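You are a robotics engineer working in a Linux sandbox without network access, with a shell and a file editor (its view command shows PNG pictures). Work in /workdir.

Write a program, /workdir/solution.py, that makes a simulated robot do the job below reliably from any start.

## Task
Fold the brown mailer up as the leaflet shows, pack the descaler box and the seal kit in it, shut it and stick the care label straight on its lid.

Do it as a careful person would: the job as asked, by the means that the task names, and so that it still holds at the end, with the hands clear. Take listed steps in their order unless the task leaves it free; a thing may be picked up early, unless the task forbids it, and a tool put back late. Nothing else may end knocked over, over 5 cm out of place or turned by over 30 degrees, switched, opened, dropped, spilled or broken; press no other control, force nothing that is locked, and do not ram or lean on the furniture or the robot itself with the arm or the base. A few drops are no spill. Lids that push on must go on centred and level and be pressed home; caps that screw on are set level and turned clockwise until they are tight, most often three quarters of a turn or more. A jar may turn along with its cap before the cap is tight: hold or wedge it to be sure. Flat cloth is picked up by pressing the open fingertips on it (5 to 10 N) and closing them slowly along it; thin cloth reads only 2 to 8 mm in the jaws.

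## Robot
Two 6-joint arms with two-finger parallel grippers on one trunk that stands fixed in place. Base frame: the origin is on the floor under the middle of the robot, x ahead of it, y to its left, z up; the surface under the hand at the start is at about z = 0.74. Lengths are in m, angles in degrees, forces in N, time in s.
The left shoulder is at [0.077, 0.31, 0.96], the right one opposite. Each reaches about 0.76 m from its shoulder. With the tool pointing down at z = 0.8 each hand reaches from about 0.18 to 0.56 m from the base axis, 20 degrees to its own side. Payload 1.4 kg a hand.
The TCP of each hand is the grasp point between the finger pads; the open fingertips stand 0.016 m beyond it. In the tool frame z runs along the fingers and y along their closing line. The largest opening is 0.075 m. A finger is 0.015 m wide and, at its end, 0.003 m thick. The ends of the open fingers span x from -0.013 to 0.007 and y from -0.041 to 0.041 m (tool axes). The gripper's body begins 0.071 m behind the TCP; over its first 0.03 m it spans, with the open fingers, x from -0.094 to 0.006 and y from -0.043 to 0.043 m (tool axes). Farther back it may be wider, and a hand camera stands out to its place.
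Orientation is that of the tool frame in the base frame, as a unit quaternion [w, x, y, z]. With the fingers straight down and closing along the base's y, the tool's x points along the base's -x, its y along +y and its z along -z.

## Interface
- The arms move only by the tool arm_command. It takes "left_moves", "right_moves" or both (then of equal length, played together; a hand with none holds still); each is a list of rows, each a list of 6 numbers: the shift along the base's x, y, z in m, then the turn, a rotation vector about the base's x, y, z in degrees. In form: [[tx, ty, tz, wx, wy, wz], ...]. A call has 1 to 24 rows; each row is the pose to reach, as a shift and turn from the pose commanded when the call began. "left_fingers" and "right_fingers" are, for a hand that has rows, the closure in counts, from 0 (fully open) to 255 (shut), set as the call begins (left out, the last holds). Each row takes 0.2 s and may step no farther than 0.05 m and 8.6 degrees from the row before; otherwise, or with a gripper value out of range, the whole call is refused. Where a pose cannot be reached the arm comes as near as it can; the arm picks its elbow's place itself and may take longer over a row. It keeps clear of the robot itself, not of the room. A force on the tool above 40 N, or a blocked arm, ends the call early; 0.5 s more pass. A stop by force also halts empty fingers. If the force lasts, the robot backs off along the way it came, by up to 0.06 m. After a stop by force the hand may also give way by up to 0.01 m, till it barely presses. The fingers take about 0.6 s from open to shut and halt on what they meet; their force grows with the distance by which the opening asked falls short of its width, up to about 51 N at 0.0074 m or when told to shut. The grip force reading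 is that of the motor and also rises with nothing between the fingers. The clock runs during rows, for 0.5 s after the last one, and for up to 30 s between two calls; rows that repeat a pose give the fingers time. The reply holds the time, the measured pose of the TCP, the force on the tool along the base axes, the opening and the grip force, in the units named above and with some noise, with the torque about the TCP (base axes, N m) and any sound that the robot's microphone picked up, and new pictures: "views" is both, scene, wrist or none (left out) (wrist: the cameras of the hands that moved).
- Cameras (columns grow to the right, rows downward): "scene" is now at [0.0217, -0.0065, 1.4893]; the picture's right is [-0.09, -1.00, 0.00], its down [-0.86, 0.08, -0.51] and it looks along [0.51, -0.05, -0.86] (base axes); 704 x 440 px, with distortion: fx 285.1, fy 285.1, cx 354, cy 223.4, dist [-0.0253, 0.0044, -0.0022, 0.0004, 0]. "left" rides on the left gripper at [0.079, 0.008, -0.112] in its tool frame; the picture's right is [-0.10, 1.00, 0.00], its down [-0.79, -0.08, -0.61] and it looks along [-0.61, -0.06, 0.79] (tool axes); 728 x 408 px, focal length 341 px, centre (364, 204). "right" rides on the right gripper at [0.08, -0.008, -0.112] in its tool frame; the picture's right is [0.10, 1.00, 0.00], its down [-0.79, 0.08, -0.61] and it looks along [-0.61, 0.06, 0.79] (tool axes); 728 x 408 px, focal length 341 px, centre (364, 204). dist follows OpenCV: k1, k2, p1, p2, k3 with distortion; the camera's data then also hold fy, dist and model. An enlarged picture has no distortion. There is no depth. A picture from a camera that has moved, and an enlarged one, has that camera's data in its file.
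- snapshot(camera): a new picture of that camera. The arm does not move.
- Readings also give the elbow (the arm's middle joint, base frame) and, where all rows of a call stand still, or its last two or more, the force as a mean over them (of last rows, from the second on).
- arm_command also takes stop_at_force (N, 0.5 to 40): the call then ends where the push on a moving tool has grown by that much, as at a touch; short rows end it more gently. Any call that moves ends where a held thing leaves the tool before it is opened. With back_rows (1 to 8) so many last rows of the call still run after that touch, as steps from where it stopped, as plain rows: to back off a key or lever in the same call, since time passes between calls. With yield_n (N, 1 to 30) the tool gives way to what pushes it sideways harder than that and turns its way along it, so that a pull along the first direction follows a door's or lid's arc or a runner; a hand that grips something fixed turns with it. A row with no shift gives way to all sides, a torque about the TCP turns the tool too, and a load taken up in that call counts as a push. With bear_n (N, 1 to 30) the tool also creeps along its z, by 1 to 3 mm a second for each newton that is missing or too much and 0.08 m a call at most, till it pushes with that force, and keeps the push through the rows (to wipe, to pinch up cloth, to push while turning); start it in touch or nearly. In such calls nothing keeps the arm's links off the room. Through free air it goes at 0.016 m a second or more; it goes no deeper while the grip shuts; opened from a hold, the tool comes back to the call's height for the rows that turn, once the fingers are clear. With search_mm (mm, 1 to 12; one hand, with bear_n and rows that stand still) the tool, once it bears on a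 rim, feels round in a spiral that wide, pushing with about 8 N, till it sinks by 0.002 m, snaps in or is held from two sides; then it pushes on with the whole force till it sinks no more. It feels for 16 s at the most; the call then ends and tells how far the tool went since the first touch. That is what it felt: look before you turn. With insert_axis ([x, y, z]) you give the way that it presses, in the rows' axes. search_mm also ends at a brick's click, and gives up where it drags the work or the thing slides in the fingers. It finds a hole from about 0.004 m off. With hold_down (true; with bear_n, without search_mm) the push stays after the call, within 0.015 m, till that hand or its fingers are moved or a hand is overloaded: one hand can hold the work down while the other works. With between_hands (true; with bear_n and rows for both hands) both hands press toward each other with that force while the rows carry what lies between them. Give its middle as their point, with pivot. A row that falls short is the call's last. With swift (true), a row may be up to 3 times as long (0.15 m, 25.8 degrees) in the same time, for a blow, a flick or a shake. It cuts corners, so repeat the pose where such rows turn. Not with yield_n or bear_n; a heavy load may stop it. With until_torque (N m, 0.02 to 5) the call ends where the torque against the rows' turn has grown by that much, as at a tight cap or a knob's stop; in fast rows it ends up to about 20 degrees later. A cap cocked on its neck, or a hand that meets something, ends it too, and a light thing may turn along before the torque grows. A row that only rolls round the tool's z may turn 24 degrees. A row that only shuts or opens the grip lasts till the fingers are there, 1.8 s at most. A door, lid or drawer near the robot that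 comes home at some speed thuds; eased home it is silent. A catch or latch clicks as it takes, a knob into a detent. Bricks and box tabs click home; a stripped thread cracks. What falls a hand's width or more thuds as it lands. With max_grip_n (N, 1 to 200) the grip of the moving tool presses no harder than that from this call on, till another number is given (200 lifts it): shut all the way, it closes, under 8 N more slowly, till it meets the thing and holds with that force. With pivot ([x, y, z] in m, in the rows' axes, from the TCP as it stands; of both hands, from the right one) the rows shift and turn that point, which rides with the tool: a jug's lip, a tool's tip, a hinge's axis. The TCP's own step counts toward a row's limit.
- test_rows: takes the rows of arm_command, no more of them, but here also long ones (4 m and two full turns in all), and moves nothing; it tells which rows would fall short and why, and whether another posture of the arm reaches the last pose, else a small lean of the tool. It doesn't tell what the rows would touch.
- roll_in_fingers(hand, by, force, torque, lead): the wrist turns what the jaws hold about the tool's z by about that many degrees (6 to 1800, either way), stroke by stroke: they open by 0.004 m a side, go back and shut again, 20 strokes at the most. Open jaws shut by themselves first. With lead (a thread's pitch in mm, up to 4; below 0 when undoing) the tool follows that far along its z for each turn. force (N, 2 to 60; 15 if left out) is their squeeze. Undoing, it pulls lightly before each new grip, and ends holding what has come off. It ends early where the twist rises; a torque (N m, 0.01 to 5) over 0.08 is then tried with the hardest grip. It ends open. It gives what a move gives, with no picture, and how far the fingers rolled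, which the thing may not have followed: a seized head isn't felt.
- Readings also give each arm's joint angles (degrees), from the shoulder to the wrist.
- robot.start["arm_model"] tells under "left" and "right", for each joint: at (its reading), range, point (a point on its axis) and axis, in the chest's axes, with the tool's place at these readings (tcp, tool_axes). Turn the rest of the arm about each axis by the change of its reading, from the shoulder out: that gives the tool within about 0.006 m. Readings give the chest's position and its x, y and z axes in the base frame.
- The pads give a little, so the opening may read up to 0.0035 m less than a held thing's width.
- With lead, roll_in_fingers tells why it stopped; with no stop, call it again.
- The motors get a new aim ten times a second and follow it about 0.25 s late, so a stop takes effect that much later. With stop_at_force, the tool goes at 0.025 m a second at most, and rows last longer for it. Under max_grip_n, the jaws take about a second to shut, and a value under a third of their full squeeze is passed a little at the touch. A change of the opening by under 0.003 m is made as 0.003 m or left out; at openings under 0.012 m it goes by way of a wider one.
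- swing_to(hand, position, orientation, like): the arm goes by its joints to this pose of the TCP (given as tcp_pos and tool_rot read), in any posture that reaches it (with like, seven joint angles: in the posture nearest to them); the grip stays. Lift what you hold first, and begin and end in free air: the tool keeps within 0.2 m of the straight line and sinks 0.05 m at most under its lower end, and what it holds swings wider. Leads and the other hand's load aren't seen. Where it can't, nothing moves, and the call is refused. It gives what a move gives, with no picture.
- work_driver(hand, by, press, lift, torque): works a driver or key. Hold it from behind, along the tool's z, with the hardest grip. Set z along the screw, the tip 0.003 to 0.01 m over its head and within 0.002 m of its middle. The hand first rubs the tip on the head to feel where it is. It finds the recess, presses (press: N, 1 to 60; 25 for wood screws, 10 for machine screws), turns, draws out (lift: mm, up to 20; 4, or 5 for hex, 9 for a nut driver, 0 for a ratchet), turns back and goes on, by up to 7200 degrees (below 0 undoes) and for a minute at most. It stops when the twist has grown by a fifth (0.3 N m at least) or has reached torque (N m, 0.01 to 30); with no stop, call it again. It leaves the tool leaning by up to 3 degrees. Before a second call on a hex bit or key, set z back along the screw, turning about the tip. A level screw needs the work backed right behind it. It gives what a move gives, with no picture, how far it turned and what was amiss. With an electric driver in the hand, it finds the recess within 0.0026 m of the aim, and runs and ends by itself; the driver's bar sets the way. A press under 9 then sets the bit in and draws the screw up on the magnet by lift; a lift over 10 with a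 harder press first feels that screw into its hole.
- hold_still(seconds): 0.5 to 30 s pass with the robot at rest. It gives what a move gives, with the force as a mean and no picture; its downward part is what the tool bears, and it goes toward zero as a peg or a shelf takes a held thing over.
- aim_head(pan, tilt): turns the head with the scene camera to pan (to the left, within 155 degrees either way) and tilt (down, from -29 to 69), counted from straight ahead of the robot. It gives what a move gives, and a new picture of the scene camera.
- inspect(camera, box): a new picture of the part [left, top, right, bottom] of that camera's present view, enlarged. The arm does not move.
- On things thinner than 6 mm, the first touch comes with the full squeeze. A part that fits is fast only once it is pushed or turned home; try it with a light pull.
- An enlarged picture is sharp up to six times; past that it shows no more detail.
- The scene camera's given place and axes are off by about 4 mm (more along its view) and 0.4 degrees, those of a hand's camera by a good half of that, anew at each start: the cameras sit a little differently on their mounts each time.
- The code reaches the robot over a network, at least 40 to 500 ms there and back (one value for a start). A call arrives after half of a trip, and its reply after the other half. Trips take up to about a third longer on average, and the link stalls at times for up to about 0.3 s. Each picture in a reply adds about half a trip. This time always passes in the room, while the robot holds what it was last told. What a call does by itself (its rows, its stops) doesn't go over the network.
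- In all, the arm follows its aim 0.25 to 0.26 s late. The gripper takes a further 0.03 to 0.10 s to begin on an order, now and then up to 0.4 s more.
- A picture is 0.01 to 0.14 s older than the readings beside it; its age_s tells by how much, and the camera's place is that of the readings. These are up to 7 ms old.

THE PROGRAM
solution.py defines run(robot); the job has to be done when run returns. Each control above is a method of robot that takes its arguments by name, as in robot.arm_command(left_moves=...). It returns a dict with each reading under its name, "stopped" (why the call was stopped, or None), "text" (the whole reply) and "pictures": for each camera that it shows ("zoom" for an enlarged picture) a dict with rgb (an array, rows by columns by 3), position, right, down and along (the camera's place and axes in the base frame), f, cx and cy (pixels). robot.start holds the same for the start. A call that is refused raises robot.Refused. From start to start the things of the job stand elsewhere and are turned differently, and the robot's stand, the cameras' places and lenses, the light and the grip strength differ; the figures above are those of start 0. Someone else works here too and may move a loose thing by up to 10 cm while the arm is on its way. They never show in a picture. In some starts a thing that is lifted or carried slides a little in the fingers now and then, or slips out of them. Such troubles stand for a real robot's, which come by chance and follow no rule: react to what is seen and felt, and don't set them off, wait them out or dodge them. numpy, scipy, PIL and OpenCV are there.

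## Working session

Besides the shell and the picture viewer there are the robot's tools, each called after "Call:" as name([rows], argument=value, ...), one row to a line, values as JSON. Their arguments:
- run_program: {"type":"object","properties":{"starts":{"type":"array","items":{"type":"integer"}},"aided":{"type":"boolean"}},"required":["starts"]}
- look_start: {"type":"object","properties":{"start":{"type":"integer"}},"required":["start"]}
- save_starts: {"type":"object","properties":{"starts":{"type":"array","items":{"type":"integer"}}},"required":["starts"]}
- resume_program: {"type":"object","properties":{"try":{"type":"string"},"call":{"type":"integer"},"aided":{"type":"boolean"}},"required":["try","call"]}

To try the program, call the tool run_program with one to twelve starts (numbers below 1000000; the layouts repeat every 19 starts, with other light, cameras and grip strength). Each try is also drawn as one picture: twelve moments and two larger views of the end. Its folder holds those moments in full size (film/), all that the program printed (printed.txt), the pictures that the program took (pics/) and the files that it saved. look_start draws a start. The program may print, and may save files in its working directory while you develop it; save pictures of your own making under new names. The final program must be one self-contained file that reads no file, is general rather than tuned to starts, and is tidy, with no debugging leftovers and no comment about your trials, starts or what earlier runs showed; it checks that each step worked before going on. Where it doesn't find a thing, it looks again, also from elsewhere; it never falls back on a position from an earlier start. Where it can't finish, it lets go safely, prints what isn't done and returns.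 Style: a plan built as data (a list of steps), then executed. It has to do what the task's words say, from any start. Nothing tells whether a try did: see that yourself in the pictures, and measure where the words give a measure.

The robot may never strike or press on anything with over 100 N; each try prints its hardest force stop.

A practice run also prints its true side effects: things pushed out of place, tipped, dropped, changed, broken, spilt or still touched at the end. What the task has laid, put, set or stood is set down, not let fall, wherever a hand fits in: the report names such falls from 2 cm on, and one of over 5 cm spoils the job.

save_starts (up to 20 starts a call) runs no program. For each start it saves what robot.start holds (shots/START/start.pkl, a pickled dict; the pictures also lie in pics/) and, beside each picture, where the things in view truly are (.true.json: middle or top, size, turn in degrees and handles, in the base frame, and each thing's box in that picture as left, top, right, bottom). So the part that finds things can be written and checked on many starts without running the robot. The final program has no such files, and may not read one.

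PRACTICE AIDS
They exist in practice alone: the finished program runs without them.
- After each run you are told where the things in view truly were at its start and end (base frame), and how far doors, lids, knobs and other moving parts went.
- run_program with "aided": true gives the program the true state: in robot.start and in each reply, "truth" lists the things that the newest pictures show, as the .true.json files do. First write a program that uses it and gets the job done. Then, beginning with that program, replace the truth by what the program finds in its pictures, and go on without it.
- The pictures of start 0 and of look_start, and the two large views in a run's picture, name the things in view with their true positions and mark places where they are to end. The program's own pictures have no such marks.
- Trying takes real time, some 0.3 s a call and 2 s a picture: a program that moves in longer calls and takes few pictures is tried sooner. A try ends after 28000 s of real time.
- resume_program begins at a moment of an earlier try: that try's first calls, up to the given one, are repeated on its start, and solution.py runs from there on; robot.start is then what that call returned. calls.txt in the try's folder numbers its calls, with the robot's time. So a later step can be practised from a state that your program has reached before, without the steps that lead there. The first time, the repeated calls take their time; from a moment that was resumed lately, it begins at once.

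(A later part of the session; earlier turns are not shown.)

```bash
cd /workdir; cat src/a_geometry.py; cat src/d_vision.py
```

```text
"""Folds a card mailer with two arms, packs it, shuts it and sticks a label on its lid.

Lengths are in mm, with z counted from the table top, and angles in degrees.
The mailer's frame has u along its length to the right and v toward its lid.
"""
import re
from collections import namedtuple
from contextlib import suppress
from copy import copy
from itertools import islice

import cv2
import numpy as np
from scipy.ndimage import distance_transform_edt, map_coordinates
from scipy.optimize import least_squares
from scipy.spatial.transform import Rotation

RIGHT, LEFT = 1, -1
HAND = {RIGHT: "right", LEFT: "left"}


class Trouble(Exception):
    """Something keeps a step from going on."""


class OutOfReach(Trouble):
    """A movement was not begun, since a hand cannot reach all of it."""


# ---------------------------------------------------------------- geometry

def vec(*values):
    return np.array(values, float)


X, Y, Z = np.eye(3)
TABLE_TOP = vec(0, 0, 740)


def sin(degrees):
    return np.sin(np.radians(degrees))


def cos(degrees):
    return np.cos(np.radians(degrees))


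def wrap(degrees, period=360):
    return (degrees + period / 2) % period - period / 2


def heading(direction):
    return np.degrees(np.arctan2(direction[..., 1], direction[..., 0]))


def turn(axis, degrees):
    """Rotation matrix about a unit axis, or a stack of them for an array of angles."""
    cross = np.array([[0, -axis[2], axis[1]], [axis[2], 0, -axis[0]], [-axis[1], axis[0], 0]])
    angle = np.radians(degrees)[..., None, None]
    return np.eye(3) + np.sin(angle) * cross + (1 - np.cos(angle)) * (cross @ cross)


def from_rotvec(degrees):
    return Rotation.from_rotvec(np.radians(degrees)).as_matrix()


def to_rotvec(matrix):
    return np.degrees(Rotation.from_matrix(matrix).as_rotvec())


def apply(matrices, vectors):
    return (matrices @ vectors[..., None])[..., 0]


def grid(*axes):
    return np.stack(np.meshgrid(*axes, indexing="ij"), -1).reshape(-1, len(axes)).astype(float)


def edge_blends(faces, spacing):
    """Weights that turn the corners of polygons into evenly spaced points on their edges, and the edges' directions."""
    ends = np.cumsum([len(face) for face in faces])
    corners, following = np.concatenate(faces), np.arange(ends[-1]) + 1
    following[ends - 1] = np.r_[0, ends[:-1]]
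    edges = corners[following] - corners
    lengths = np.linalg.norm(edges, axis=1)
    counts = np.int32(lengths / spacing) * (lengths > 2 * spacing)
    edge = np.repeat(np.arange(len(corners)), counts)
    share = np.concatenate([(np.arange(count) + .5) / max(count, 1) for count in counts])[:, None]
    unit = np.eye(len(corners))
    return unit[edge] * (1 - share) + unit[following[edge]] * share, edges[edge] / lengths[edge, None]


def rectangle(length, width, z=0):
    return vec((-1, -1, 1), (1, -1, 1), (1, 1, 1), (-1, 1, 1)) * (length / 2, width / 2, z)


class Frame:
    """A place and a heading on the table."""

    def __init__(self, x, y, yaw):
        self.pose = vec(x, y, wrap(yaw))
        self.origin, self.yaw, self.axes = vec(x, y, 0), wrap(yaw), turn(Z, yaw)

    def out(self, points):
        return self.origin + np.asarray(points) @ self.axes.T

    def into(self, points):
        return (np.asarray(points) - self.origin) @ self.axes

    def shifted(self, u, v, yaw=0):
        return Frame(*self.out((u, v, 0))[:2], self.yaw + yaw)

    def gap_to(self, other):
        """How far apart two frames are, with a degree counted as 2 mm."""
        return max(np.linalg.norm(self.origin - other.origin), 2 * abs(wrap(self.yaw - other.yaw)))


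AHEAD = Frame(0, 0, -90)


class View(namedtuple("View", "rgb place axes focal centre distortion")):
    """A picture with the camera that took it."""

    @classmethod
    def of(cls, picture):
        axes = np.array([picture["right"], picture["down"], picture["along"]], float).T
        return cls(picture["rgb"], np.array(picture["position"]) * 1000 - TABLE_TOP, axes,
                   vec(picture["f"], picture.get("fy", picture["f"])), vec(picture["cx"], picture["cy"]),
                   picture.get("dist"))

    def moved(self, change):
        return self._replace(place=self.place + change[:3], axes=from_rotvec(change[3:]) @ self.axes)

    def shrunk(self, times):
        rgb = cv2.resize(self.rgb, None, fx=1 / times, fy=1 / times, interpolation=cv2.INTER_AREA)
        return self._replace(rgb=rgb, focal=self.focal / times, centre=self.centre / times)

    def onto(self, pixels, z):
        """Where the rays of these pixels come to a height, leaving distortion aside."""
        rays = np.column_stack([(pixels - self.centre) / self.focal, np.ones(len(pixels))]) @ self.axes.T
        return self.place + rays * ((z - self.place[2]) / np.minimum(rays[:, 2:], -.01))

    def project(self, points):
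        seen = (points - self.place) @ self.axes
        x, y = np.moveaxis(seen[..., :2] / np.maximum(seen[..., 2:], 1), -1, 0)
        if self.distortion is not None:
            k1, k2, p1, p2, k3 = self.distortion
            r2 = x * x + y * y
            gain = 1 + r2 * (k1 + r2 * (k2 + r2 * k3))
            x, y = (x * gain + 2 * p1 * x * y + p2 * (r2 + 2 * x * x),
                    y * gain + p1 * (r2 + 2 * y * y) + 2 * p2 * x * y)
        return self.centre + self.focal * np.stack([x, y], -1)

    def sample(self, image, pixels):
        """The image's values at these pixels; nan outside the picture."""
        return map_coordinates(image, [pixels[..., 1] - .5, pixels[..., 0] - .5], order=1, cval=np.nan)


# ---------------------------------------------------------------- the mailer's blank

Panel = namedtuple("Panel", "parent hinge axis corners")
EAR = [(78.4, 47.8), (115.5, 47.8), (119.8, 52), (119.8, 86.8), (95, 101.4), (78.4, 102.4)]
WING = [(72.8, 106), (80, 106.9), (89, 110), (97.5, 115.5), (106, 123), (114, 132.5), (122.5, 144),
        (122.5, 171.5), (72.8, 189)]
TUCK = [(68.7, 194), (68.7, 225), (67, 233.5), (62.3, 240.6), (55, 245.3), (46.7, 247)]
NOTCH = [(0, -93.6), (5.2, -95), (9, -98.7), (10.3, -103.8), (78.4, -103.8)]
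HALF_CARD = .75


def flat(corners, side=RIGHT):
    return np.array([(side * u, v, 0) for u, v in corners], float)


def symmetric(right_half):
    left_half = [corner for corner in right_half[::-1] if corner[0]]
    return np.vstack([flat(right_half), flat(left_half, LEFT)])


def part(name, side):
    return f"{HAND[side]} {name}"


def make_panels():
    panels = {
        "floor": Panel(None, None, None, symmetric([(80.6, -46), (80.6, 46)])),
        "front wall": Panel("floor", -46 * Y, -X, symmetric(NOTCH + [(78.4, -46)])),
        "back wall": Panel("floor", 46 * Y, X, symmetric([(78.4, 46), (78.4, 103.8)])),
        "lid": Panel("back wall", 103.8 * Y, X, symmetric([(72.8, 103.8), (72.8, 194)])),
        "tuck flap": Panel("lid", 194 * Y, X, symmetric(TUCK))}
    for side in HAND:
        for name, parent, u, corners in (
                ("front ear", "front wall", 78.4, [(u, -v) for u, v in EAR]),
                ("back ear", "back wall", 78.4, EAR),
                ("lid wing", "lid", 72.8, WING),
                ("outer wall", "floor", 80.6, [(80.6, -46.8), (138.7, -46.8), (138.7, 46.8), (80.6, 46.8)]),
                ("wall top", part("outer wall", side), 138.7,
                 [(138.7, -43.7), (143.7, -43.5), (143.7, 43.5), (138.7, 43.7)]),
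                ("inner wall", part("wall top", side), 143.7,
                 [(143.7, -43.5), (199.6, -41), (199.6, 41), (143.7, 43.5)])):
            panels[part(name, side)] = Panel(parent, side * u * X, -side * Y, flat(corners, side))
    return panels


PANELS = make_panels()
BLANK = HALF_CARD * Z + symmetric(
    NOTCH + [(u, -v) for u, v in EAR[:0:-1]]
    + [(115.5, -46.8), (138.7, -46.8), (138.7, -43.7), (199.6, -41), (199.6, 41), (138.7, 43.7), (138.7, 46.8),
       (115.5, 46.8)] + EAR[1:] + WING[1:] + [(72.8, 194)] + TUCK)
BLANK_MIDDLE = vec(0, 45, 0)


def placements(angles):
    """Rotation and shift of each panel when the creases stand at these angles."""
    placed = {"floor": (np.eye(3), HALF_CARD * Z)}
    for name, panel in PANELS.items():
        if panel.parent:
            rotation, shift = placed[panel.parent]
            folded = rotation @ turn(panel.axis, angles.get(name, 0))
            placed[name] = folded, shift + (rotation - folded) @ panel.hinge
    return placed


# ---------------------------------------------------------------- seeing

Hues = namedtuple("Hues", "warm pink light")
Block = namedtuple("Block", "length width height")
Found = namedtuple("Found", "frame bottom share")
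NOT_FOUND = Found(None, 0, 0)
GOODS, BOARD = Block(78, 48, 18), Block(170, 110, 8)
CREASE_RANGES = {"wall": (0, 115), "lid": (-20, 95), "flap": (-5, 115), "ear": (-40, 130), "wing": (-30, 130)}
LABEL, FEEDER, LABEL_TO_FEEDER = Block(80, 46, 0), Block(120, 118, 75), 60


def hues(view, table=(0, 0, 0)):
    """Log colour ratios against the table's: card is warm, white and red are pink, green is the opposite."""
    red, green, blue = np.moveaxis(np.log(cv2.GaussianBlur(view.rgb.astype(np.float32), (0, 0), .7) + 8), -1, 0)
    return Hues((red - blue) / 2 - table[0], (red + blue) / 2 - green - table[1], green - table[2])


def table_hue(view):
    """The commonest colour in front of the robot."""
    pixels = view.project(grid(np.arange(330, 620, 8), np.arange(-450, 450, 8), [0]))
    samples = np.column_stack([view.sample(image, pixels) for image in hues(view)])
    samples = samples[samples[:, 2] > np.nanpercentile(samples[:, 2], 80) - .5]
    votes = (np.linalg.norm(samples[::20, None, :2] - samples[:, :2], axis=2) < .025).sum(1)
    return np.median(samples[np.linalg.norm(samples[:, :2] - samples[::20][votes.argmax(), :2], axis=1) < .03], 0)


def ramp(values, middle, width):
    return np.clip((values - middle) / width, -1, 1)


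def card_evidence(seen):
    """1 on card, -1 on the table, 0 on whatever may hide either."""
    lit = (seen.light > -1) | ((seen.warm > .15) & (seen.pink < .05))
    return ramp(seen.warm, .075, .04) * (lit & (np.abs(seen.pink) < .04 + np.abs(seen.warm) / 4))


def lit_warmth(view):
    seen = hues(view)
    return np.where(seen.light > 4.2, seen.warm, np.nan)


def block_faces(frame, block, bottom):
    low, high = (frame.out(rectangle(block.length, block.width, z)) for z in (bottom, bottom + block.height))
    return [high] + [vec(low[k - 1], low[k], high[k], high[k - 1]) for k in range(4 if block.height else 0)]


def mailer_faces(frame, angles):
    return [frame.out(PANELS[name].corners @ rotation.T + shift) for name, (rotation, shift) in placements(angles).items()]


def cover(view, faces):
    """The pixels that these faces fill."""
    mask = np.zeros(view.rgb.shape[:2], np.uint8)
    pixels = np.int32(8 * np.clip(view.project(np.concatenate(faces)) - .5, -9999, 9999))
    for corners in np.split(pixels, np.cumsum([len(face) for face in faces[:-1]])):
        cv2.fillPoly(mask, [corners], 1, shift=3)
    return mask


def overlap(view, evidence, faces):
    mask = cover(view, faces)
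    return cv2.mean(evidence, mask)[0] * cv2.countNonZero(mask)


def climb(score, start, steps, scales=(4, 2, 1)):
    """Pattern search for the highest score."""
    best, top, changes = start, score(start), np.diag(steps)[np.flatnonzero(steps)]
    for scale in scales:
        last = None
        while top != last:
            last = top
            for change in scale * np.vstack([changes, -changes]):
                while (value := score(best + change)) > top:
                    best, top = best + change, value
    return best, top


def rim_samples(view, faces):
    """Points on the outer rim of the faces as blends of their corners, with outward normals in the picture."""
    corners, mask = np.concatenate(faces), cover(view, faces).astype(np.float32)
    blends, directions = edge_blends(faces, 3)
    points = blends @ corners
    pixels = view.project(points)
    normals = (view.project(points + directions) - pixels) @ vec((0, -1), (1, 0))
    normals /= np.linalg.norm(normals, axis=1, keepdims=True) + 1e-9
    outward = view.sample(mask, pixels - 2.5 * normals) - view.sample(mask, pixels + 2.5 * normals)
    keep = np.abs(outward) > .7
    return blends[keep], normals[keep] * np.sign(outward[keep, None])


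Fit = namedtuple("Fit", "values matches share information")


def fit_rim(image, contrast, model, guess, spread, reaches):
    """Fits a model's rim to the places where the image drops, seeking within ever fewer pixels of it.

    The model turns values into a view and faces.
    """
    values, nothing = guess, Fit(guess, 0, 0, None)
    for reach in reaches:
        view, faces = model(values)
        blends, normals = rim_samples(view, faces)
        pixels = view.project(blends @ np.concatenate(faces))
        offsets = np.arange(-reach - 2, reach + 2.1, .5)
        profiles = view.sample(image, pixels[:, None] + normals[:, None] * offsets[:, None])
        drops = np.nan_to_num(profiles[:, :-8] - profiles[:, 8:])
        peaks, found = drops.argmax(1)[:, None], drops.max(1) > contrast
        if found.sum() < 20:
            return nothing
        weights = np.maximum(drops - .6 * drops.max(1, keepdims=True), 1e-9) * (np.abs(np.arange(drops.shape[1]) - peaks) < 8)
        targets = pixels + normals * (weights @ offsets[4:-4] / weights.sum(1))[:, None]

        def misfit(trial):
            view, faces = model(trial)
            gaps = ((view.project(blends @ np.concatenate(faces)) - targets) * normals).sum(1)
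            return np.r_[gaps[found], (trial - guess) / spread]

        result = least_squares(misfit, values, loss="cauchy", f_scale=max(.5, reach / 6), max_nfev=20)
        values = result.x
    matches = int((np.abs(result.fun[:-len(guess)]) < 1.2).sum())
    return Fit(values, matches, matches / len(found), result.jac.T @ result.jac)


def blobs(view, mask, z, area):
    """Frames along the long sides of the patches in a mask that have about this area at this height."""
    contours, _ = cv2.findContours(cv2.morphologyEx(np.uint8(mask), cv2.MORPH_CLOSE, np.ones((3, 3))),
                                   cv2.RETR_LIST, cv2.CHAIN_APPROX_SIMPLE)
    frames = []
    for contour in contours:
        centre, sides, yaw = cv2.minAreaRect(np.float32(view.onto(contour[:, 0] + .5, z)[:, :2]))
        if .4 < sides[0] * sides[1] / area < 2.5:
            frames.append(Frame(*centre, yaw + 90 * (sides[0] < sides[1])))
    return frames


def bare_table(seen):
    pink = seen.pink - .1 * np.maximum(seen.light, 0)  # Bright patches come out paler.
    return np.uint8((np.abs(seen.warm) < .075) & (np.abs(pink + .02) < .06) & (seen.light > -1))


def outline(mask):
    """The filled convex outline round the large patches of a mask."""
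    _, regions, sizes, _ = cv2.connectedComponentsWithStats(cv2.morphologyEx(mask, cv2.MORPH_OPEN, np.ones((5, 5))))
    areas = sizes[regions, cv2.CC_STAT_AREA] * (regions > 0)
    wide = cv2.findNonZero(np.uint8(areas > areas.max() / 6))
    if wide is None:
        raise Trouble("the table is not to be seen")
    return cv2.fillConvexPoly(0 * mask, cv2.convexHull(wide), 1)


def densest(view, evidence, width, z):
    """Yields the places on the table, well apart, where the evidence is strongest over so many pixels."""
    places = grid(np.arange(250, 700, 10), np.arange(-600, 450, 10), [z])
    density = np.nan_to_num(view.sample(cv2.blur(evidence, (width, width)), view.project(places)), nan=-1)
    while True:
        place = places[density.argmax()]
        density[np.linalg.norm(places - place, axis=1) < 110] = -1
        yield place


def find_blank(view, table):
    """The flat blank, wherever it lies and however it is turned."""
    small, warmth, blank = view.shrunk(2), lit_warmth(view), BLANK - BLANK_MIDDLE
    seen = hues(small, table)
    evidence = np.where(outline(bare_table(seen)), card_evidence(seen), np.float32(-.3))
    found = sorted((climb(lambda pose: overlap(small, evidence, [Frame(*pose).out(blank)]), vec(*middle[:2], yaw), (4, 4, 2))
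                    for middle in islice(densest(small, evidence, 35, 0), 2) for yaw in range(0, 360, 24)), key=lambda each: -each[1])
    fits = [fit_rim(warmth, .06, lambda pose: (view, [Frame(*pose).out(blank)]), pose, vec(20, 20, 10), (8, 4, 2))
            for pose, _ in found[:12]]
    best = max(fits, key=lambda fit: fit.matches)
    return Found(Frame(*best.values).shifted(*-BLANK_MIDDLE[:2]), 0, best.share)


def fit_block(view, image, contrast, pose, block, bottom, height_doubt):
    fit = fit_rim(image, contrast, lambda values: (view, block_faces(Frame(*values[:3]), block, values[3])),
                  vec(*pose, bottom), vec(20, 20, 20, height_doubt), (12, 6, 3))
    return Found(Frame(*fit.values[:3]), fit.values[3], fit.share)


def find_goods(view, table, pinkness, near, reach, height_doubt=.1, hidden=0):
    """The red (pinkness 1) or green (-1) one of the goods, lying flat within reach of a point and at about its height."""
    bottom = near[2]
    colour = np.where(hidden, np.nan, pinkness * hues(view, table).pink)
    evidence = np.nan_to_num(ramp(colour, .12, .05) + .3)

    def fitted(seed):
        pose, top = climb(lambda pose: overlap(view, evidence, block_faces(Frame(*pose), GOODS, bottom)), seed.pose, (1, 1, 2))
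        fill = top / max((cover(view, block_faces(Frame(*pose), GOODS, bottom)) * ~np.isnan(colour)).sum(), 1)
        found = fit_block(view, colour, .07, pose, GOODS, bottom, height_doubt)
        return found._replace(share=min(found.share, fill))

    seeds = blobs(view, evidence > .3, bottom + GOODS.height, GOODS.length * GOODS.width)
    return max((fitted(seed) for seed in seeds if np.linalg.norm(seed.origin - near) < reach),
               key=lambda each: each.share, default=NOT_FOUND)


def find_goods_on_table(view, table, pinkness):
    return find_goods(view, table, pinkness, vec(450, 0, BOARD.height), 650, hidden=1 - outline(bare_table(hues(view, table))))


def feeder_of(label):
    return label.shifted(0, LABEL_TO_FEEDER)


def whiteness(view):
    """Brightness in blue as a share of the brightest patch's, with the label's print wiped out."""
    blue = cv2.morphologyEx(cv2.GaussianBlur(view.rgb[..., 2].astype(np.float32), (0, 0), .7), cv2.MORPH_CLOSE, np.ones((7, 7)))
    return blue / np.percentile(blue, 99.7)


def refind_label(view, frame, height, height_doubt):
    """The label, lying level near where it is expected."""
    white = whiteness(view)
    evidence = ramp(white, .84, .07)
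    pose, _ = climb(lambda pose: overlap(view, evidence, block_faces(Frame(*pose), LABEL, height)), frame.pose, (1, 1, 1))
    return fit_block(view, white, .1, pose, LABEL, height, height_doubt)


def find_label(view, table):
    """The white label on its dark feeder, with v toward the feeder."""
    seen = hues(view, table)
    white = np.where(seen.light < -.45, ramp(seen.light, -.45, .2), np.maximum(ramp(seen.pink, .02, .02), -.3))
    dark = -ramp(seen.light, -.55, .2)

    def score(pose):
        label = block_faces(Frame(*pose), LABEL, FEEDER.height)
        return overlap(view, white - dark, label) + overlap(view, dark, label + block_faces(feeder_of(Frame(*pose)), FEEDER, 0))

    found = []
    for feeder in islice(densest(view, dark * outline(bare_table(seen)), 50, FEEDER.height), 4):
        climbs = [climb(score, Frame(*feeder[:2], yaw).shifted(0, -LABEL_TO_FEEDER).pose, (1, 1, 1), (8, 3, 1))
                  for yaw in range(0, 360, 45)]
        found += [refind_label(view, Frame(*pose), FEEDER.height, .1) for pose, _ in sorted(climbs, key=lambda each: -each[1])[:3]]
    return max(found, key=lambda each: each.share)


def sharpness(view):
    """High on the edges and corrugated rims of the card, a little below zero on its faces."""
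    slope = np.tanh(np.hypot(*np.gradient(hues(view).light)) / .08)
    return 2 * cv2.GaussianBlur(slope, (0, 0), 1.3) - cv2.GaussianBlur(slope, (0, 0), 5) - .25


def visible_edges(view, faces):
    lines = np.zeros(view.rgb.shape[:2], np.uint8)
    for face in sorted(faces, key=lambda face: -np.linalg.norm(face.mean(0) - view.place)):
        corners = [np.int32(8 * np.clip(view.project(face) - .5, -9999, 9999))]
        cv2.polylines(cv2.fillPoly(lines, corners, 0, shift=3), corners, True, 1, 2, shift=3)
    return lines


def unhidden(view, balls):
    """The pixels that none of these balls hides."""
    mask = np.ones(view.rgb.shape[:2], np.uint8)
    for at, radius in balls:
        depth = (at - view.place) @ view.axes[:, 2]
        if depth > 2 * radius:
            cv2.circle(mask, np.int32(view.project(at)).tolist(), int(radius * view.focal[0] / depth), 0, -1)
    return mask


def card_on_table(view, table, on_table, balls):
    """Card evidence for the unhidden pixels that have the table top behind them."""
    rows, columns = view.rgb.shape[:2]
    pixels = grid(np.arange(rows), np.arange(columns))[:, ::-1] + .5
    return card_evidence(hues(view, table)) * unhidden(view, balls) * on_table(view.onto(pixels, 0)).reshape(rows, columns)


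def find_mailer(view, table, on_table, balls, frame, angles, worked, locked):
    """The mailer near where it was, with the creases just worked on as expected or anywhere else.

    Returns its frame, its angles and how well card fills its outline.
    """
    small, clear = view.shrunk(2), unhidden(view, balls)
    evidence, edges = card_on_table(small, table, on_table, balls), sharpness(view) * clear
    loose = worked + [name for name in angles if name not in worked and name not in locked]
    ranges = [CREASE_RANGES[name.split()[-1]] for name in worked]
    usual = vec(*frame.pose, *(angles[name] for name in loose))

    def angles_of(values):
        return {**angles, **dict(zip(loose, values[3:]))}

    def faces(values):
        return mailer_faces(Frame(*values[:3]), angles_of(values))

    def score(values):
        if any(not low <= angle <= high for angle, (low, high) in zip(values[3:], ranges)):
            return -np.inf
        shape = faces(values)
        return overlap(small, evidence, shape) + (edges[visible_edges(view, shape) > 0].sum() - np.abs(values - usual)[3:].sum()) / 2

    values = usual
    for _ in range(2):
        values, _ = climb(score, values, [.7, .7, .5] + [0] * len(loose), (16, 6, 2, 1))
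        for index, (low, high) in enumerate(ranges, 3):
            trials = np.tile(values, ((high - low) // 3 + 1, 1))
            trials[:, index] = np.linspace(low, high, len(trials))
            values = max([values, *trials], key=score)
    values, top = climb(score, values, [.5, .5, .3] + [1] * len(loose), (4, 2, 1))
    fitted = fit_rim(np.where(clear, lit_warmth(view), np.nan), .06, lambda values: (view, faces(values)), values,
                     vec(3, 3, 2, *[1.5] * len(loose)), (5, 3, 2)).values
    # The rim gives the finer measure, except of creases that show by their edges within the outline.
    kept = [index < 3 or score(np.where(pick, fitted, values)) > top - 150 for index, pick in enumerate(np.eye(len(values)))]
    values = np.where(kept, fitted, values)
    inside = evidence[cover(small, faces(values)) * unhidden(small, balls) > 0]
    return Frame(*values[:3]), angles_of(values), ((inside > .5).sum() - 8 * (inside < -.5).sum()) / max(len(inside), 1)


def find_moved_mailer(view, table, on_table, balls, frame, angles):
    """Roughly where the mailer lies after it was pushed a hand's width or so."""
    evidence, edges = card_on_table(view, table, on_table, balls), sharpness(view) * unhidden(view, balls)
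    shape = mailer_faces(Frame(0, 0, 0), angles)

    def score(pose):
        faces = [Frame(*pose).out(face) for face in shape]
        return overlap(view, evidence, faces) + 2 * edges[visible_edges(view, faces) > 0].sum()

    seeds = sorted(frame.pose + grid(np.arange(-100, 101, 25), np.arange(-100, 101, 25), [-30, 0, 30]), key=score)
    return Frame(*max((climb(score, seed, (2, 2, 2)) for seed in seeds[-6:]), key=lambda found: found[1])[0])
```

```bash
cd /workdir; cat src/f_room.py; cat src/g_job.py
```

```text
# ---------------------------------------------------------------- room to work

MAP_X, MAP_Y, CELL = np.arange(100, 900, 4), np.arange(-700, 700, 4), 4
TRUNK_FRONT, TRUNK_TOP, SHOULDER_RADIUS = 172, 105, 60
GRIPPER = FINGERTIP + vec(*[(x, way * half, -back) for way in (1, -1) for x, half, back in (
    (0, 3, 0), (-20, 6, 16), (-45, 14, 46), (-75, 21, 64), (7, 23, 71), (-94, 43, 80), (-45, 43, 87), (7, 43, 87),
    (-94, 43, 117), (7, 43, 117), (58, 25, 107), (100, 25, 107), (100, 25, 150))])
BLANK_RIM = np.vstack([edge_blends([BLANK], 9)[0] @ BLANK, BLANK])
LID_UP_RIM = BLANK_RIM[BLANK_RIM[:, 1] < 50]
TRAY_RIM = grid(np.linspace(-81, 81, 7), [-47, 47], [0])
Poses = namedtuple("Poses", "tcp tool force point")
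Stage = namedtuple("Stage", "rim poses")


def signed_distance(mask):
    """Distance to a region of the map, below zero inside it."""
    return CELL * (distance_transform_edt(~mask) - distance_transform_edt(mask))


def strain(margins):
    """Grows steeply as margins, in mm, run out."""
    margins = np.asarray(margins)
    return np.where(margins > 0, np.exp(-np.abs(margins) / 8), 1 - margins / 4).sum()


def poses_of(moves, side):
    """The waypoints of one hand in these moves."""
    ways = [way for each in moves for way in each.ways.get(side, []) if isinstance(way, Way)]
    at, tool, force, point = map(np.array, zip(*(for_hand(way, side) for way in ways)))
    return Poses(at - apply(tool, point), tool, force, point)


class Room:
    """Where the table ends and where things stand on it."""

    def __init__(self, view, table, mailer, goods, label):
        seen, cells = hues(view, table), grid(MAP_X, MAP_Y, [0])

        def on_map(mask):
            return np.uint8(view.sample(np.float32(mask), view.project(cells)) > .5).reshape(len(MAP_X), len(MAP_Y))

        def near(frame, half_length, half_width):
            return (np.abs(frame.into(cells)[:, :2]) < (half_length, half_width)).all(1).reshape(bare.shape)

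        bare = on_map(bare_table(seen))
        top = np.maximum.accumulate(outline(bare)) > 0
        self.to_edge = signed_distance(~top)
        things = (self.to_edge > 8) & (bare == 0) & (cv2.dilate(on_map(cover(view, mailer)), np.ones((3, 3))) == 0)
        things = cv2.morphologyEx(np.uint8(things), cv2.MORPH_OPEN, np.ones((3, 3))) > 0
        if label:
            things |= near(label, LABEL.length / 2, LABEL.width / 2)
        low = np.any([near(frame, 70, 60) for frame in goods] + [np.zeros_like(things)], 0)
        self.to_board, self.to_tall_things = signed_distance(things & low), signed_distance(things & ~low)
        self.board_shift = np.zeros(3)

    def with_board_shifted(self, shift):
        room = copy(self)
        room.board_shift = shift
        return room

    @staticmethod
    def read(distances, points):
        cells = (points[..., :2] - (MAP_X[0], MAP_Y[0])) / CELL
        return map_coordinates(distances, np.moveaxis(cells, -1, 0), order=1, mode="nearest")

    def to_things(self, points):
        return np.minimum(self.read(self.to_tall_things, points), self.read(self.to_board, points - self.board_shift))

    def on_table(self, points):
        return self.read(self.to_edge, points) > 3

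    def hand_margins(self, arm, poses, frame):
        """What these poses leave to the joints' limits, the trunk, low things and tall things."""
        tcp, tool = frame.out(poses.tcp), frame.axes @ poses.tool
        joints = arm.joints_for(tcp, tool)
        # The robot keeps clear of its trunk by where the hand is sent to, so the first newtons of each push have to fit in.
        force = poses.force * FULL_PUSH / np.maximum(np.linalg.norm(poses.force, axis=1, keepdims=True), FULL_PUSH)
        sent = arm.forward(joints + arm.give(joints, force @ frame.axes.T, poses.point))
        body, read_body = (at[:, None] + GRIPPER @ axes.transpose(0, 2, 1) for at, axes in ((tcp, tool), sent))
        read_body = np.where(np.isnan(read_body), body, read_body)
        body[:, :2] += apply(tool, poses.point - FINGERTIP)[:, None]
        height, from_shoulder = body[..., 2], np.linalg.norm((read_body - arm.base)[..., :2], axis=-1)
        return vec(arm.margin(joints).min(),
                   min(np.maximum(read_body[..., 0] - TRUNK_FRONT, read_body[..., 2] - TRUNK_TOP).min(), from_shoulder.min() - SHOULDER_RADIUS),
                   np.maximum(self.to_things(body) - 6, height - 30).min(),
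                   np.maximum(self.read(self.to_tall_things, body) - 8, height - 80).min())

    def front_overhang(self, frame):
        """How far the front wall's edge stands out over the table's, where it is lifted."""
        return -self.read(self.to_edge, frame.out([FRONT_FLAP.pad(0, 0).at]))[0]

    def mailer_margins(self, rim, frame):
        overhang = self.front_overhang(frame)
        # The card may get wedged under a leaning thing, whose foot lies nearer than it looks.
        return vec(min(self.to_things(frame.out(rim)).min() - 8, self.read(self.to_tall_things, frame.out(rim)).min() - 18),
                   self.read(self.to_edge, frame.out(vec((-205, -25, 0), (205, -25, 0), (-80, -46, 0), (80, -46, 0)))).min(),
                   max(-overhang - 6, overhang - 8))

    def hand_strain(self, arms, moves, frame, reaching_for_a_thing=False):
        sides = {side for each in moves for side in each.ways}
        return sum(strain(self.hand_margins(arms[side], poses_of(moves, side), frame)[:2 if reaching_for_a_thing else 4])
                   for side in sides)

    def work_strain(self, arms, stages, frame):
        """The strain of the next stage of the work, and a little of the later ones', for which the mailer can be moved again."""
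        strains = [strain(self.mailer_margins(rim, frame)) + sum(strain(self.hand_margins(arms[side], poses[side], frame)) for side in HAND)
                   for rim, poses in stages]
        return strains[0] + np.log1p(strains[1:]).sum() / 2

    def work_place(self, arms, stages, now):
        """Where the mailer should lie for these stages of the work, and the strain that is left there."""
        def score(pose):
            return -self.work_strain(arms, stages, Frame(*pose)) - now.gap_to(Frame(*pose)) / 500

        seeds = sorted(grid([345, 375, 405], np.arange(-120, 81, 40), [-100, -90, -80]), key=score)[-3:]
        place = Frame(*max((climb(score, seed, (2, 3, 1)) for seed in [now.pose, *seeds]), key=lambda found: found[1])[0])
        return place, self.work_strain(arms, stages, place)

    def edge_to_shove(self, arms, board, blank, stages):
        """The board's edge to push on where the board lies on the blank or crowds these stages of the work, else None."""
        def strain_after(edge):
            shift = -SHOVE * edge.axes @ X
            rim = board.out(grid(np.linspace(-.5, .5, 5) * BOARD.length, np.linspace(-.5, .5, 3) * BOARD.width, [0])) + shift
            return (self.with_board_shifted(shift).work_place(arms, stages, blank)[1] + self.best_shove(arms, edge)[0]
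                    + strain([self.read(self.to_tall_things, rim).min(), self.read(self.to_edge, rim).min()]))

        ways = sorted(ways_off_blank(board, blank), key=lambda way: way[1])
        if ways[0][1] > 9:
            return ways[0][0]
        now = self.work_place(arms, stages, blank)[1]
        strains = {edge: strain_after(edge) for edge, distance in ways if distance < SHOVE and now > 1.8}
        return min((edge for edge in strains if strains[edge] < now - .8), key=strains.get, default=None)

    def best_pin(self, arms, side, blank, force):
        """The way of pressing on the flat blank that leaves a hand the most room; in the frame AHEAD."""
        spots = [spot for spot in blank.out(grid([-110, -35, 35, 110], [0], [0]).tolist() + [(0, 140, 0)]) if self.read(self.to_edge, spot[None]) > 20]
        pins = [pin_down(side, AHEAD.into(spot) * (side, 1, 1), lean, force) for spot in spots for lean in (0, -22)]
        return min(pins, key=lambda moves: self.hand_strain(arms, moves, AHEAD))

    def best_shove(self, arms, edge, height=2):
        shoves = [shove_board(tilt, height) for tilt in (0, 8, -12)]
        return min(((self.hand_strain(arms, moves, edge, True), moves) for moves in shoves), key=lambda each: each[0])

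    def slide_path(self, rim, start, goal):
        """Poses close together along which the mailer slides past the things on the table."""
        first, last = (frame.shifted(*BLANK_MIDDLE[:2]).pose for frame in (start, goal))
        shares, knots = np.linspace(0, 1, 25), np.linspace(0, 1, 5)

        def along(vias, end):
            return np.column_stack([np.interp(shares, knots, column) for column in np.vstack([first, vias.reshape(3, 3), end]).T])

        def score(vias, end):
            poses = along(vias, end)
            rims = poses[:, None] * (1, 1, 0) + (rim - BLANK_MIDDLE) @ turn(Z, poses[:, 2]).transpose(0, 2, 1)
            strains = [strain([things, edge - 70]) for things, edge in
                       zip(self.to_things(rims).min(1), self.read(self.to_edge, poses))]
            steps = np.linalg.norm(np.diff(poses, axis=0) * (1, 1, 2), axis=1)
            return -steps @ (1 + np.convolve(strains, (1, 1), "valid")) - steps @ steps / 20

        turning = wrap(last[2] - first[2])
        ends = [vec(*last[:2], first[2] + each) for each in (turning, turning - 360 * np.sign(turning)) if abs(each) < 260]
        vias, _, end = max(((*climb(lambda vias: score(vias, end), np.linspace(first, end, 5)[1:4].ravel(), (3, 3, 2) * 3), end)
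                            for end in ends), key=lambda found: found[1])
        return [Frame(*pose).shifted(*-BLANK_MIDDLE[:2]) for pose in along(vias, end)]

    def best_stroke(self, arms, path, flat):
        """The way of dragging the mailer along a path that leaves the hands the most room."""
        def stroke_strain(spots, leans):
            tracks = np.array([frame.out(spots) for frame in path])
            margins = [(tracks[:, 1, 1] - tracks[:, 0, 1]).min() - 150, self.read(self.to_edge, tracks).min() - 10]
            moves = dragging(path, spots, leans, tilt)
            hands = [self.hand_margins(arms[side], poses_of(moves, side), AHEAD) for side in HAND]
            return strain(np.concatenate([margins, *hands])) - sum(leans) / 500 - np.ptp(tracks[len(path) // 2, :, 1]) / 1000

        pairs = ((110, 0), (-110, 0)), ((0, -70), (0, 160)), ((110, -10), (-50, 140)), ((-110, -10), (50, 140))
        pairs, tilt = (pairs, 10) if flat else ([((126, 0), (-126, 0))], 30)
        choices = [(vec((*pair[way], 2.5), (*pair[1 - way], 2.5)), leans) for pair in pairs for way in (0, 1)
                   for leans in ((0, 0), (0, -22), (-22, 0), (-22, -22))]
        return dragging(path, *min(choices, key=lambda choice: stroke_strain(*choice)), tilt)

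    def free_spot(self, arms, mailer, lean):
        """A bare place left of the mailer where goods can be set down and taken again by a hand that leans well over."""
        def spot_strain(spot):
            rim = spot.out(grid([-45, 0, 45], [-45, 0, 45], [0]))
            margins = self.to_things(rim).min(), self.read(self.to_edge, rim).min(), -mailer.into(rim)[:, 0].max() - 130
            return strain(margins) + self.hand_strain(arms, take_goods(LEFT, 0, lean) + take_goods(LEFT, 0, -33), spot)

        return min((Frame(x, y, -90) for x, y in grid(np.arange(280, 560, 20), np.arange(60, 460, 20))), key=spot_strain)

    def label_grip_and_place(self, arms, label, now):
        """The grip on the label and the place of the shut mailer that leave the hands the most room."""
        def peel_strain(grip):
            moves = grip.approach(FEEDER.height * Z) + grip.peel(FEEDER.height * Z)
            return self.hand_strain(arms, moves, label, True) + grip.slope / 20 + abs(grip.swing) / 80

        def best_place(grip):
            moves = grip.lay(LABEL_ON_LID) + press_label(LEFT, LABEL_ON_LID)
            poses = {side: poses_of(moves, side) for side in HAND}

            def score(pose):
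                goal = Frame(*pose)
                rim = goal.out(TRAY_RIM)
                margins = [self.hand_margins(arms[side], poses[side], goal) for side in HAND]
                margins.append([self.to_things(rim).min() - 10, self.read(self.to_edge, rim).min() - 10])
                return -strain(np.concatenate(margins)) - self.hand_strain(arms, carrying(now, goal), now) - now.gap_to(goal) / 500

            pose, top = climb(score, now.pose + (25, 0, 20), (4, 4, 2))
            return top - peel_strain(grip), grip, Frame(*pose)

        grips = [min((LabelGrip(swing, slope) for slope in (16, 22, 28, 34, 40, 46)), key=peel_strain) for swing in (-15, 0, 15, 28)]
        return max(map(best_place, grips), key=lambda found: found[0])[1:]


def board_under(goods):
    """The board, while the goods still lie side by side on it."""
    first, second = (frame.origin for frame in goods)
    return abs(np.linalg.norm(second - first) - BOARD.length / 2) < 20 and Frame(*(first + second)[:2] / 2, heading(second - first))


def ways_off_blank(board, blank):
    """Yields each edge of the board, and how far the board has to be pushed by it to be clear of the blank."""
    for quarter, (length, width) in enumerate([BOARD[:2], BOARD[1::-1]] * 2):
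        edge = board.shifted(0, 0, 90 * quarter).shifted(length / 2, 0)
        rim = edge.into(blank.out(BLANK_RIM))
        yield edge, 7 - rim[np.abs(rim[:, 1]) < width / 2 + 3, 0].min(initial=7)


def dragging(path, spots, leans, tilt):
    """Both hands press on spots of the blank and drag it along a path; in the frame AHEAD."""
    stages = {}
    for side, spot, lean in zip(HAND, spots, leans):
        tool = aim(0, tilt, lean)
        track = np.array([AHEAD.into(frame.out(spot)) for frame in path]) * (side, 1, 1)
        track += (track - track[0]) * (.05 + 3 / max(np.linalg.norm(track[-1] - track[0]), 6))
        steps = np.gradient(track, axis=0)
        pulls = 3 * steps / max(np.linalg.norm(steps, axis=1).mean(), 10 / len(track)) - 4 * Z
        stages[side] = ([Way(track[0] + 90 * Z, tool)], [Way(track[0] + 6 * Z, tool)], [Way(track[0], tool), Way(track[0], tool, -4 * Z)],
                        [Way(at, tool, pull) for at, pull in zip(track, pulls)] + [Way(track[-1], tool, -Z), 30],
                        [Way(track[-1] + (60, 0, 110), aim(0, 22, lean))])
    return [Move({side: stages[side][k] for side in HAND}, 0, step) for k, step in enumerate((25, 25, 3, 8, 25))]


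# ---------------------------------------------------------------- the job

TRIES = 3
PARKED = Way((470, 270, 190), aim())
TABLE_AREA = grid([190, 780], [-560, 560], [0])
HEAD_AIMS = (0, 60), (-15, 55), (15, 55), (0, 68)
PINKNESS = {"descaler box": -1, "seal kit": 1}
# Postures from which a hand camera looks at the blank: yaw, tilt, lean and the camera's height.
VIEWS = ((0, 15, -10, 240), (60, 35, 5, 220), (20, 0, -25, 200), (100, 10, -25, 210), (-30, 30, 0, 210),
         (130, 25, 10, 220), (80, -15, 0, 210), (30, -10, 15, 220), (0, 40, -20, 190), (90, 35, -15, 200),
< truncated lines 253-456 >
...turn self.room.work_strain(self.rig.arms, stages, self.frame) < max(1.15 * least + .25, .8) or self.frame.gap_to(goal) < 5

            if good_enough() or self.rolled_walls() == 1:
                break
            self.release()
            for _ in range(10):
                before = self.frame
                self.slide_toward(goal, stages[0].rim)
                if good_enough() or self.frame.gap_to(before) < 2:
                    break
            if self.angles:
                self.take_places()
            else:
                self.survey()
        self.placed = self.frame

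    def slide_toward(self, goal, rim):
        if self.rolled_walls():
            self.rig.go_and_play(carrying(self.frame, goal, -30), self.frame)
            self.frame = goal
        else:
            path = self.room.slide_path(rim, self.frame, goal)
            path = path[:max(2, sum(self.frame.gap_to(frame) < 70 for frame in path))]
            self.rig.go_and_play(self.room.best_stroke(self.rig.arms, path, not self.angles), AHEAD)
            self.frame = path[-1]
        self.look()

    def take_places(self):
        for side in HAND:
            self.rig.travel(side, resting(), self.frame)

    # Folding

    def hold(self, side, hold):
        """Has one hand hold the mailer down, and sets it anew wherever the mailer has shifted."""
        for outward in (0, 1.5, -1):
            if self.frame.gap_to(self.placed) > 20:
                self.slide(self.stages)
            if (self.holder and self.holder[:2] == (side, hold) and self.frame.gap_to(self.holder.frame) < 4
                    and self.rig.height_over_aim(side) > -hold.give):
                return
            self.release()
            self.rig.play(hold_down(side, hold._replace(at=hold.at + outward * X)), self.frame)
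            self.holder = Holder(side, hold, self.frame)
            self.look()

    def lift_holder(self):
        self.rig.play(let_go(*self.holder[:2]), self.holder.frame)
        self.holder = None

    def release(self):
        if self.holder:
            self.lift_holder()
            self.look()

    def fold(self, side, script, hold, aims):
        """One hand works on the card while the other holds it, till its creases stand within their aims."""
        if script is pry_front and self.room.front_overhang(self.frame) > 0:
            script = lift_overhanging_front
        for _ in range(3):
            self.hold(-side, hold)
            self.rig.play(script(side), self.frame)
            self.look(aims)
            amiss = [name for name, aim in aims.items() if not aim.least <= self.angles[name] <= aim.most]
            if not amiss:
                return
        raise Trouble(f"the {amiss[0]} does not stay where it was folded")

    def roll(self, side):
        """Rolls a side wall over the ears until its tab is heard to click home."""
        self.hold(-side, IN_TRAY)
        clicks = self.rig.clicks
        self.rig.play(roll_side_wall(side), self.frame)
        if self.rig.opening(side) < 4.2:
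            self.rig.play(leave_side_wall(side), self.frame)
            raise Trouble("the jaws have not caught the double wall")
        for grip in (10, 15, 15, 22):
            self.rig.play(drag_side_wall(side, grip), self.frame)
            if self.rig.clicks > clicks:
                break
            self.release()
        self.rig.play(leave_side_wall(side), self.frame)
        if self.rig.clicks == clicks:
            raise Trouble("its tab does not click into the floor")
        self.locked.update(["front wall", "back wall"], (part(name, side) for name in SIDE_WALL))
        self.angles = {**self.angles, **dict.fromkeys(self.locked, 90)}
        self.look()

    def rolled_walls(self):
        return sum(part("outer wall", side) in self.locked for side in HAND)

    def shut(self, side):
        """Shuts the lid, and feels by the pressing finger that nothing holds it up."""
        self.hold(-side, ON_WALL_TOP)
        self.rig.play(shut_lid(side), self.frame)
        self.lift_holder()
        for push in (5, 16):
            self.rig.play(press_lid(side, push), self.frame)
            if shut := self.rig.height_over_aim(side) < 4.5:
                break
        self.rig.play(leave_lid(side), self.frame)
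        self.look({"lid": Aim(85, 90, 100), "tuck flap": Aim(72, 90, 200)})
        if not shut or self.angles["lid"] < 83 or self.angles["tuck flap"] < 72:
            raise Trouble("the lid does not stay shut")

    # Packing

    def lies_in_tray(self, name):
        """Where one of the goods lies in the tray, in the mailer's frame, if it does."""
        view = self.close_up(self.frame, self.angles)
        front_wall = dict(zip(PANELS, mailer_faces(self.frame, self.angles)))["front wall"]
        found = find_goods(view, self.table, PINKNESS[name], self.frame.origin + 2 * HALF_CARD * Z, 70,
                           hidden=cv2.dilate(cover(view, [front_wall]), np.ones((7, 7))))
        return self.frame.into(found.frame.origin) if found.share > .25 else None

    def pack(self, name, u):
        self.release()
        for _ in range(5):
            if self.frame.gap_to(self.placed) > 20:
                self.slide(self.stages)
            grasp = self.pick_up(name)
            if not grasp:
                continue
            if grasp.lean > -20:
                # Only a leaning hand fits in before the lid, so the goods go first to where the hand can lean.
                self.rig.go_and_play(set_goods_down(LEFT, 0, grasp.lean), self.room.free_spot(self.rig.arms, self.frame, grasp.lean))
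                continue
            try:
                self.rig.play(bring_goods(LEFT, u), self.frame)
                self.rig.play(put_goods(LEFT, u), self.frame)
            except Trouble:
                self.park(LEFT)
                self.rig.go_and_play(set_goods_down(LEFT, grasp.bottom, grasp.lean), grasp.frame)
                raise
            self.look()
            if self.lies_in_tray(name) is not None:
                return
        raise Trouble(f"the {name} could not be put into the tray")

    def pick_up(self, name):
        """Returns where and how the left hand took one of the goods, if it has got hold of it."""
        def awkwardness(frame, lean):
            return self.room.hand_strain(self.rig.arms, take_goods(LEFT, BOARD.height, lean), frame, True) + lean / 20

        self.park(LEFT)
        goods = self.seek_goods(name)
        frame, lean = min(((goods.shifted(0, 0, way), lean) for way in (90, -90) for lean in (-33, -27, -21, -8, 0, 8)),
                          key=lambda choice: awkwardness(*choice))
        self.rig.go_and_play([move(LEFT, [over_goods(100, lean), over_goods(45, lean)], 66)], frame)
        found = find_goods(self.hand_view(LEFT), self.table, PINKNESS[name], frame.origin + BOARD.height * Z, 40, 6)
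        if found.share < .4 or np.linalg.norm(found.frame.origin - frame.origin) > 25:
            return None
        frame = Frame(*found.frame.origin[:2], frame.yaw + wrap(found.frame.yaw + 90 - frame.yaw, 180))
        bottom = BOARD.height * (found.bottom > 2)
        self.rig.play(take_goods(LEFT, bottom, lean), frame)
        return self.rig.opening(LEFT) > 40 and Grasp(frame, bottom, lean)

    def square_goods(self):
        """Goods that lie close to a side wall would stop the lid's wing."""
        for name in PINKNESS:
            for _ in range(3):
                place = self.lies_in_tray(name)
                if place is None:
                    raise Trouble(f"the {name} is not in the tray")
                if abs(place[0]) < 35:
                    break
                self.rig.play(nudge_goods(LEFT if place[0] > 0 else RIGHT), self.frame)
                self.look()

    # Labelling

    def stick_label(self):
        self.release()
        self.park()
        for _ in range(5):
            if self.label_on_lid():
                return
            label = self.seek("care label", lambda view: find_label(view, self.table), .65)
            grip, place = self.room.label_grip_and_place(self.rig.arms, label, self.frame)
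            if self.frame.gap_to(place) > 8:
                self.rig.go_and_play(carrying(self.frame, place), self.frame)
                self.frame = place
                self.park()
                self.look()
            if self.peel_label(grip, label):
                self.rig.go_and_play(grip.lay(LABEL_ON_LID), self.frame)
            self.park(RIGHT)
        raise Trouble("the label could not be taken off its feeder")

    def peel_label(self, grip, label):
        self.rig.go_and_play(grip.approach(FEEDER.height * Z), label)
        found = refind_label(self.hand_view(RIGHT), label, FEEDER.height, 5)
        if found.share < .45 or found.frame.gap_to(label) > 20:
            self.rig.play([move(RIGHT, [140])], label)
            return False
        self.rig.play(grip.peel(found.bottom * Z), found.frame)
        left = refind_label(self.hand_view(RIGHT), found.frame, found.bottom, 1)
        return left.share < .5 or left.frame.gap_to(found.frame) > 10

    def label_on_lid(self):
        """How the label lies on the lid, in the mailer's frame, if it does."""
        self.look()
        found = refind_label(self.close_up(self.frame, self.angles), self.frame.shifted(*LABEL_ON_LID[:2]), LABEL_ON_LID[2], .1)
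        place = self.frame.into(found.frame.origin)[:2]
        return found.share > .4 and (np.abs(place) < (70, 45)).all() and Frame(*place, found.frame.yaw - self.frame.yaw)

    def press_label(self):
        label = self.label_on_lid()
        if label:
            self.rig.play(press_label(LEFT, label.origin + LABEL_ON_LID[2] * Z), self.frame)
            label = self.label_on_lid()
        if not label or abs(label.yaw) > 6 or (np.abs(label.origin[:2]) > (35, 22)).any():
            raise Trouble("the label does not lie straight on the lid")


SIDE_WALL = ("front ear", "back ear", "outer wall", "wall top", "inner wall")
Step = namedtuple("Step", "task action arguments moves", defaults=((), []))
Aim = namedtuple("Aim", "least usual most")


def folding(task, side, script, hold, aims):
    """A fold by one hand; aims give the least, the usual and the greatest angle for the creases that move."""
    aims = {name if name in PANELS else part(name, side): Aim(*aim) for name, aim in aims.items()}
    return Step(task, Job.fold, (side, script, hold, aims), script(side) + hold_down(-side, hold))


def rolling(task, side):
    return Step(task, Job.roll, (side,), roll_side_wall(side) + hold_down(-side, IN_TRAY))


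def packing(task, name, u):
    return Step(task, Job.pack, (name, u), put_goods(LEFT, u))


def stage(rim, steps):
    """What these steps take up on the table, and every pose that they take the hands through."""
    return Stage(rim, {side: poses_of([each for step in steps for each in step.moves], side) for side in HAND})


ANY = (-90, 0, 200)
RAISING = [
    folding("pry up the left side flap", LEFT, pry_side, ON_FLOOR, {"inner wall": (8, 14, 40)}),
    folding("pry up the right side flap", RIGHT, pry_side, ON_FLOOR, {"inner wall": (8, 14, 40)}),
    folding("pry up the front wall", RIGHT, pry_front, ON_FLOOR, {"front wall": (8, 16, 40)}),
    folding("pry up the right lid wing", RIGHT, pry_wing, ON_FLOOR, {"lid wing": (8, 14, 40)}),
    folding("raise the lid", RIGHT, raise_lid, BEFORE_LID, {"back wall": (22, 34, 60)}),
    folding("fold up the back wall", RIGHT, crease_back_wall, ON_OUTER_WALL,
            {"back wall": (65, 90, 110), "lid": ANY, "lid wing": (-90, 27, 90), "left back ear": (-90, -15, 90), "right back ear": (-90, -15, 90)}),
    folding("straighten the right lid wing", RIGHT, straighten_wing, ON_OUTER_WALL, {"lid wing": (-25, -8, 8), "back wall": (50, 90, 110), "lid": ANY}),
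]
WALLING = [
    folding("fold up the front wall", RIGHT, crease_front_wall, ON_OUTER_WALL, {"front wall": (70, 90, 110), "left front ear": (-90, -20, 90), "right front ear": (-90, -20, 90)}),
    folding("fold in the right back ear", RIGHT, fold_back_ear, ON_OUTER_WALL, {"back ear": (70, 95, 130), "back wall": (50, 78, 110)}),
    folding("fold in the right front ear", RIGHT, fold_front_ear, ON_OUTER_WALL, {"front ear": (70, 95, 130), "front wall": (50, 84, 110)}),
    folding("fold in the left back ear", LEFT, fold_back_ear, ON_OUTER_WALL, {"back ear": (70, 95, 130), "back wall": (50, 78, 110)}),
    folding("fold in the left front ear", LEFT, fold_front_ear, ON_OUTER_WALL, {"front ear": (70, 95, 130), "front wall": (50, 84, 110)}),
    folding("set the back wall upright", LEFT, right_back_wall, ON_OUTER_WALL, {"back wall": (50, 87, 110), "lid": ANY}),
    rolling("roll the left side wall", LEFT),
    rolling("roll the right side wall", RIGHT),
]
CLOSING = [
    packing("pack the descaler box", "descaler box", -28),
    packing("pack the seal kit", "seal kit", 28),
    Step("square the goods in the tray", Job.square_goods),
    folding("turn the left lid wing forward", LEFT, start_wing, ON_WALL_TOP, {"lid wing": (22, 54, 125), "lid": ANY}),
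    folding("fold in the left lid wing", LEFT, fold_wing, ON_WALL_TOP, {"lid wing": (80, 97, 125), "lid": ANY}),
    folding("turn the right lid wing forward", RIGHT, start_wing, ON_WALL_TOP, {"lid wing": (22, 54, 125), "lid": ANY}),
    folding("fold in the right lid wing", RIGHT, fold_wing, ON_WALL_TOP, {"lid wing": (80, 97, 125), "lid": ANY}),
    folding("crease the tuck flap", RIGHT, crease_tuck_flap, ON_WALL_TOP, {"tuck flap": (20, 44, 90), "lid": ANY}),
    Step("shut the lid", Job.shut, (RIGHT,), shut_lid(RIGHT) + press_lid(RIGHT, 0) + leave_lid(RIGHT) + hold_down(LEFT, ON_WALL_TOP)),
]
STAGES = [stage(BLANK_RIM, RAISING), stage(LID_UP_RIM, WALLING), stage(TRAY_RIM, CLOSING)]
PLAN = [
    Step("find the blank", Job.survey),
    Step("true up the scene camera", Job.true_up_scene_camera),
    Step("measure the arms roughly", Job.calibrate, (4,)),
    Step("clear the board out of the way", Job.shove_board, (STAGES[1:2],)),
    Step("slide the blank to where both hands reach it", Job.slide, (STAGES,)),
    Step("measure the arms", Job.calibrate, (8,)),
    Step("bring the hands to the blank", Job.take_places),
    *RAISING,
    Step("make room for folding the walls", Job.slide, (STAGES[1:],)),
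    *WALLING,
    Step("make room for packing and shutting", Job.slide, (STAGES[2:],)),
    *CLOSING,
    Step("stick the label on the lid", Job.stick_label),
    Step("press the label on", Job.press_label),
    Step("take the hands away", Job.park),
]


def run(robot):
    job = Job(robot)
    for number, step in enumerate(PLAN):
        try:
            job.attempt(step)
        except (Trouble, ValueError, cv2.error) as trouble:
            with suppress(Trouble):
                job.back_off()
            print(f"Stopped, as {trouble}. Not done: {'; '.join(step.task for step in PLAN[number:])}.")
            return
    print("The mailer is folded, packed, shut and labelled.")
```

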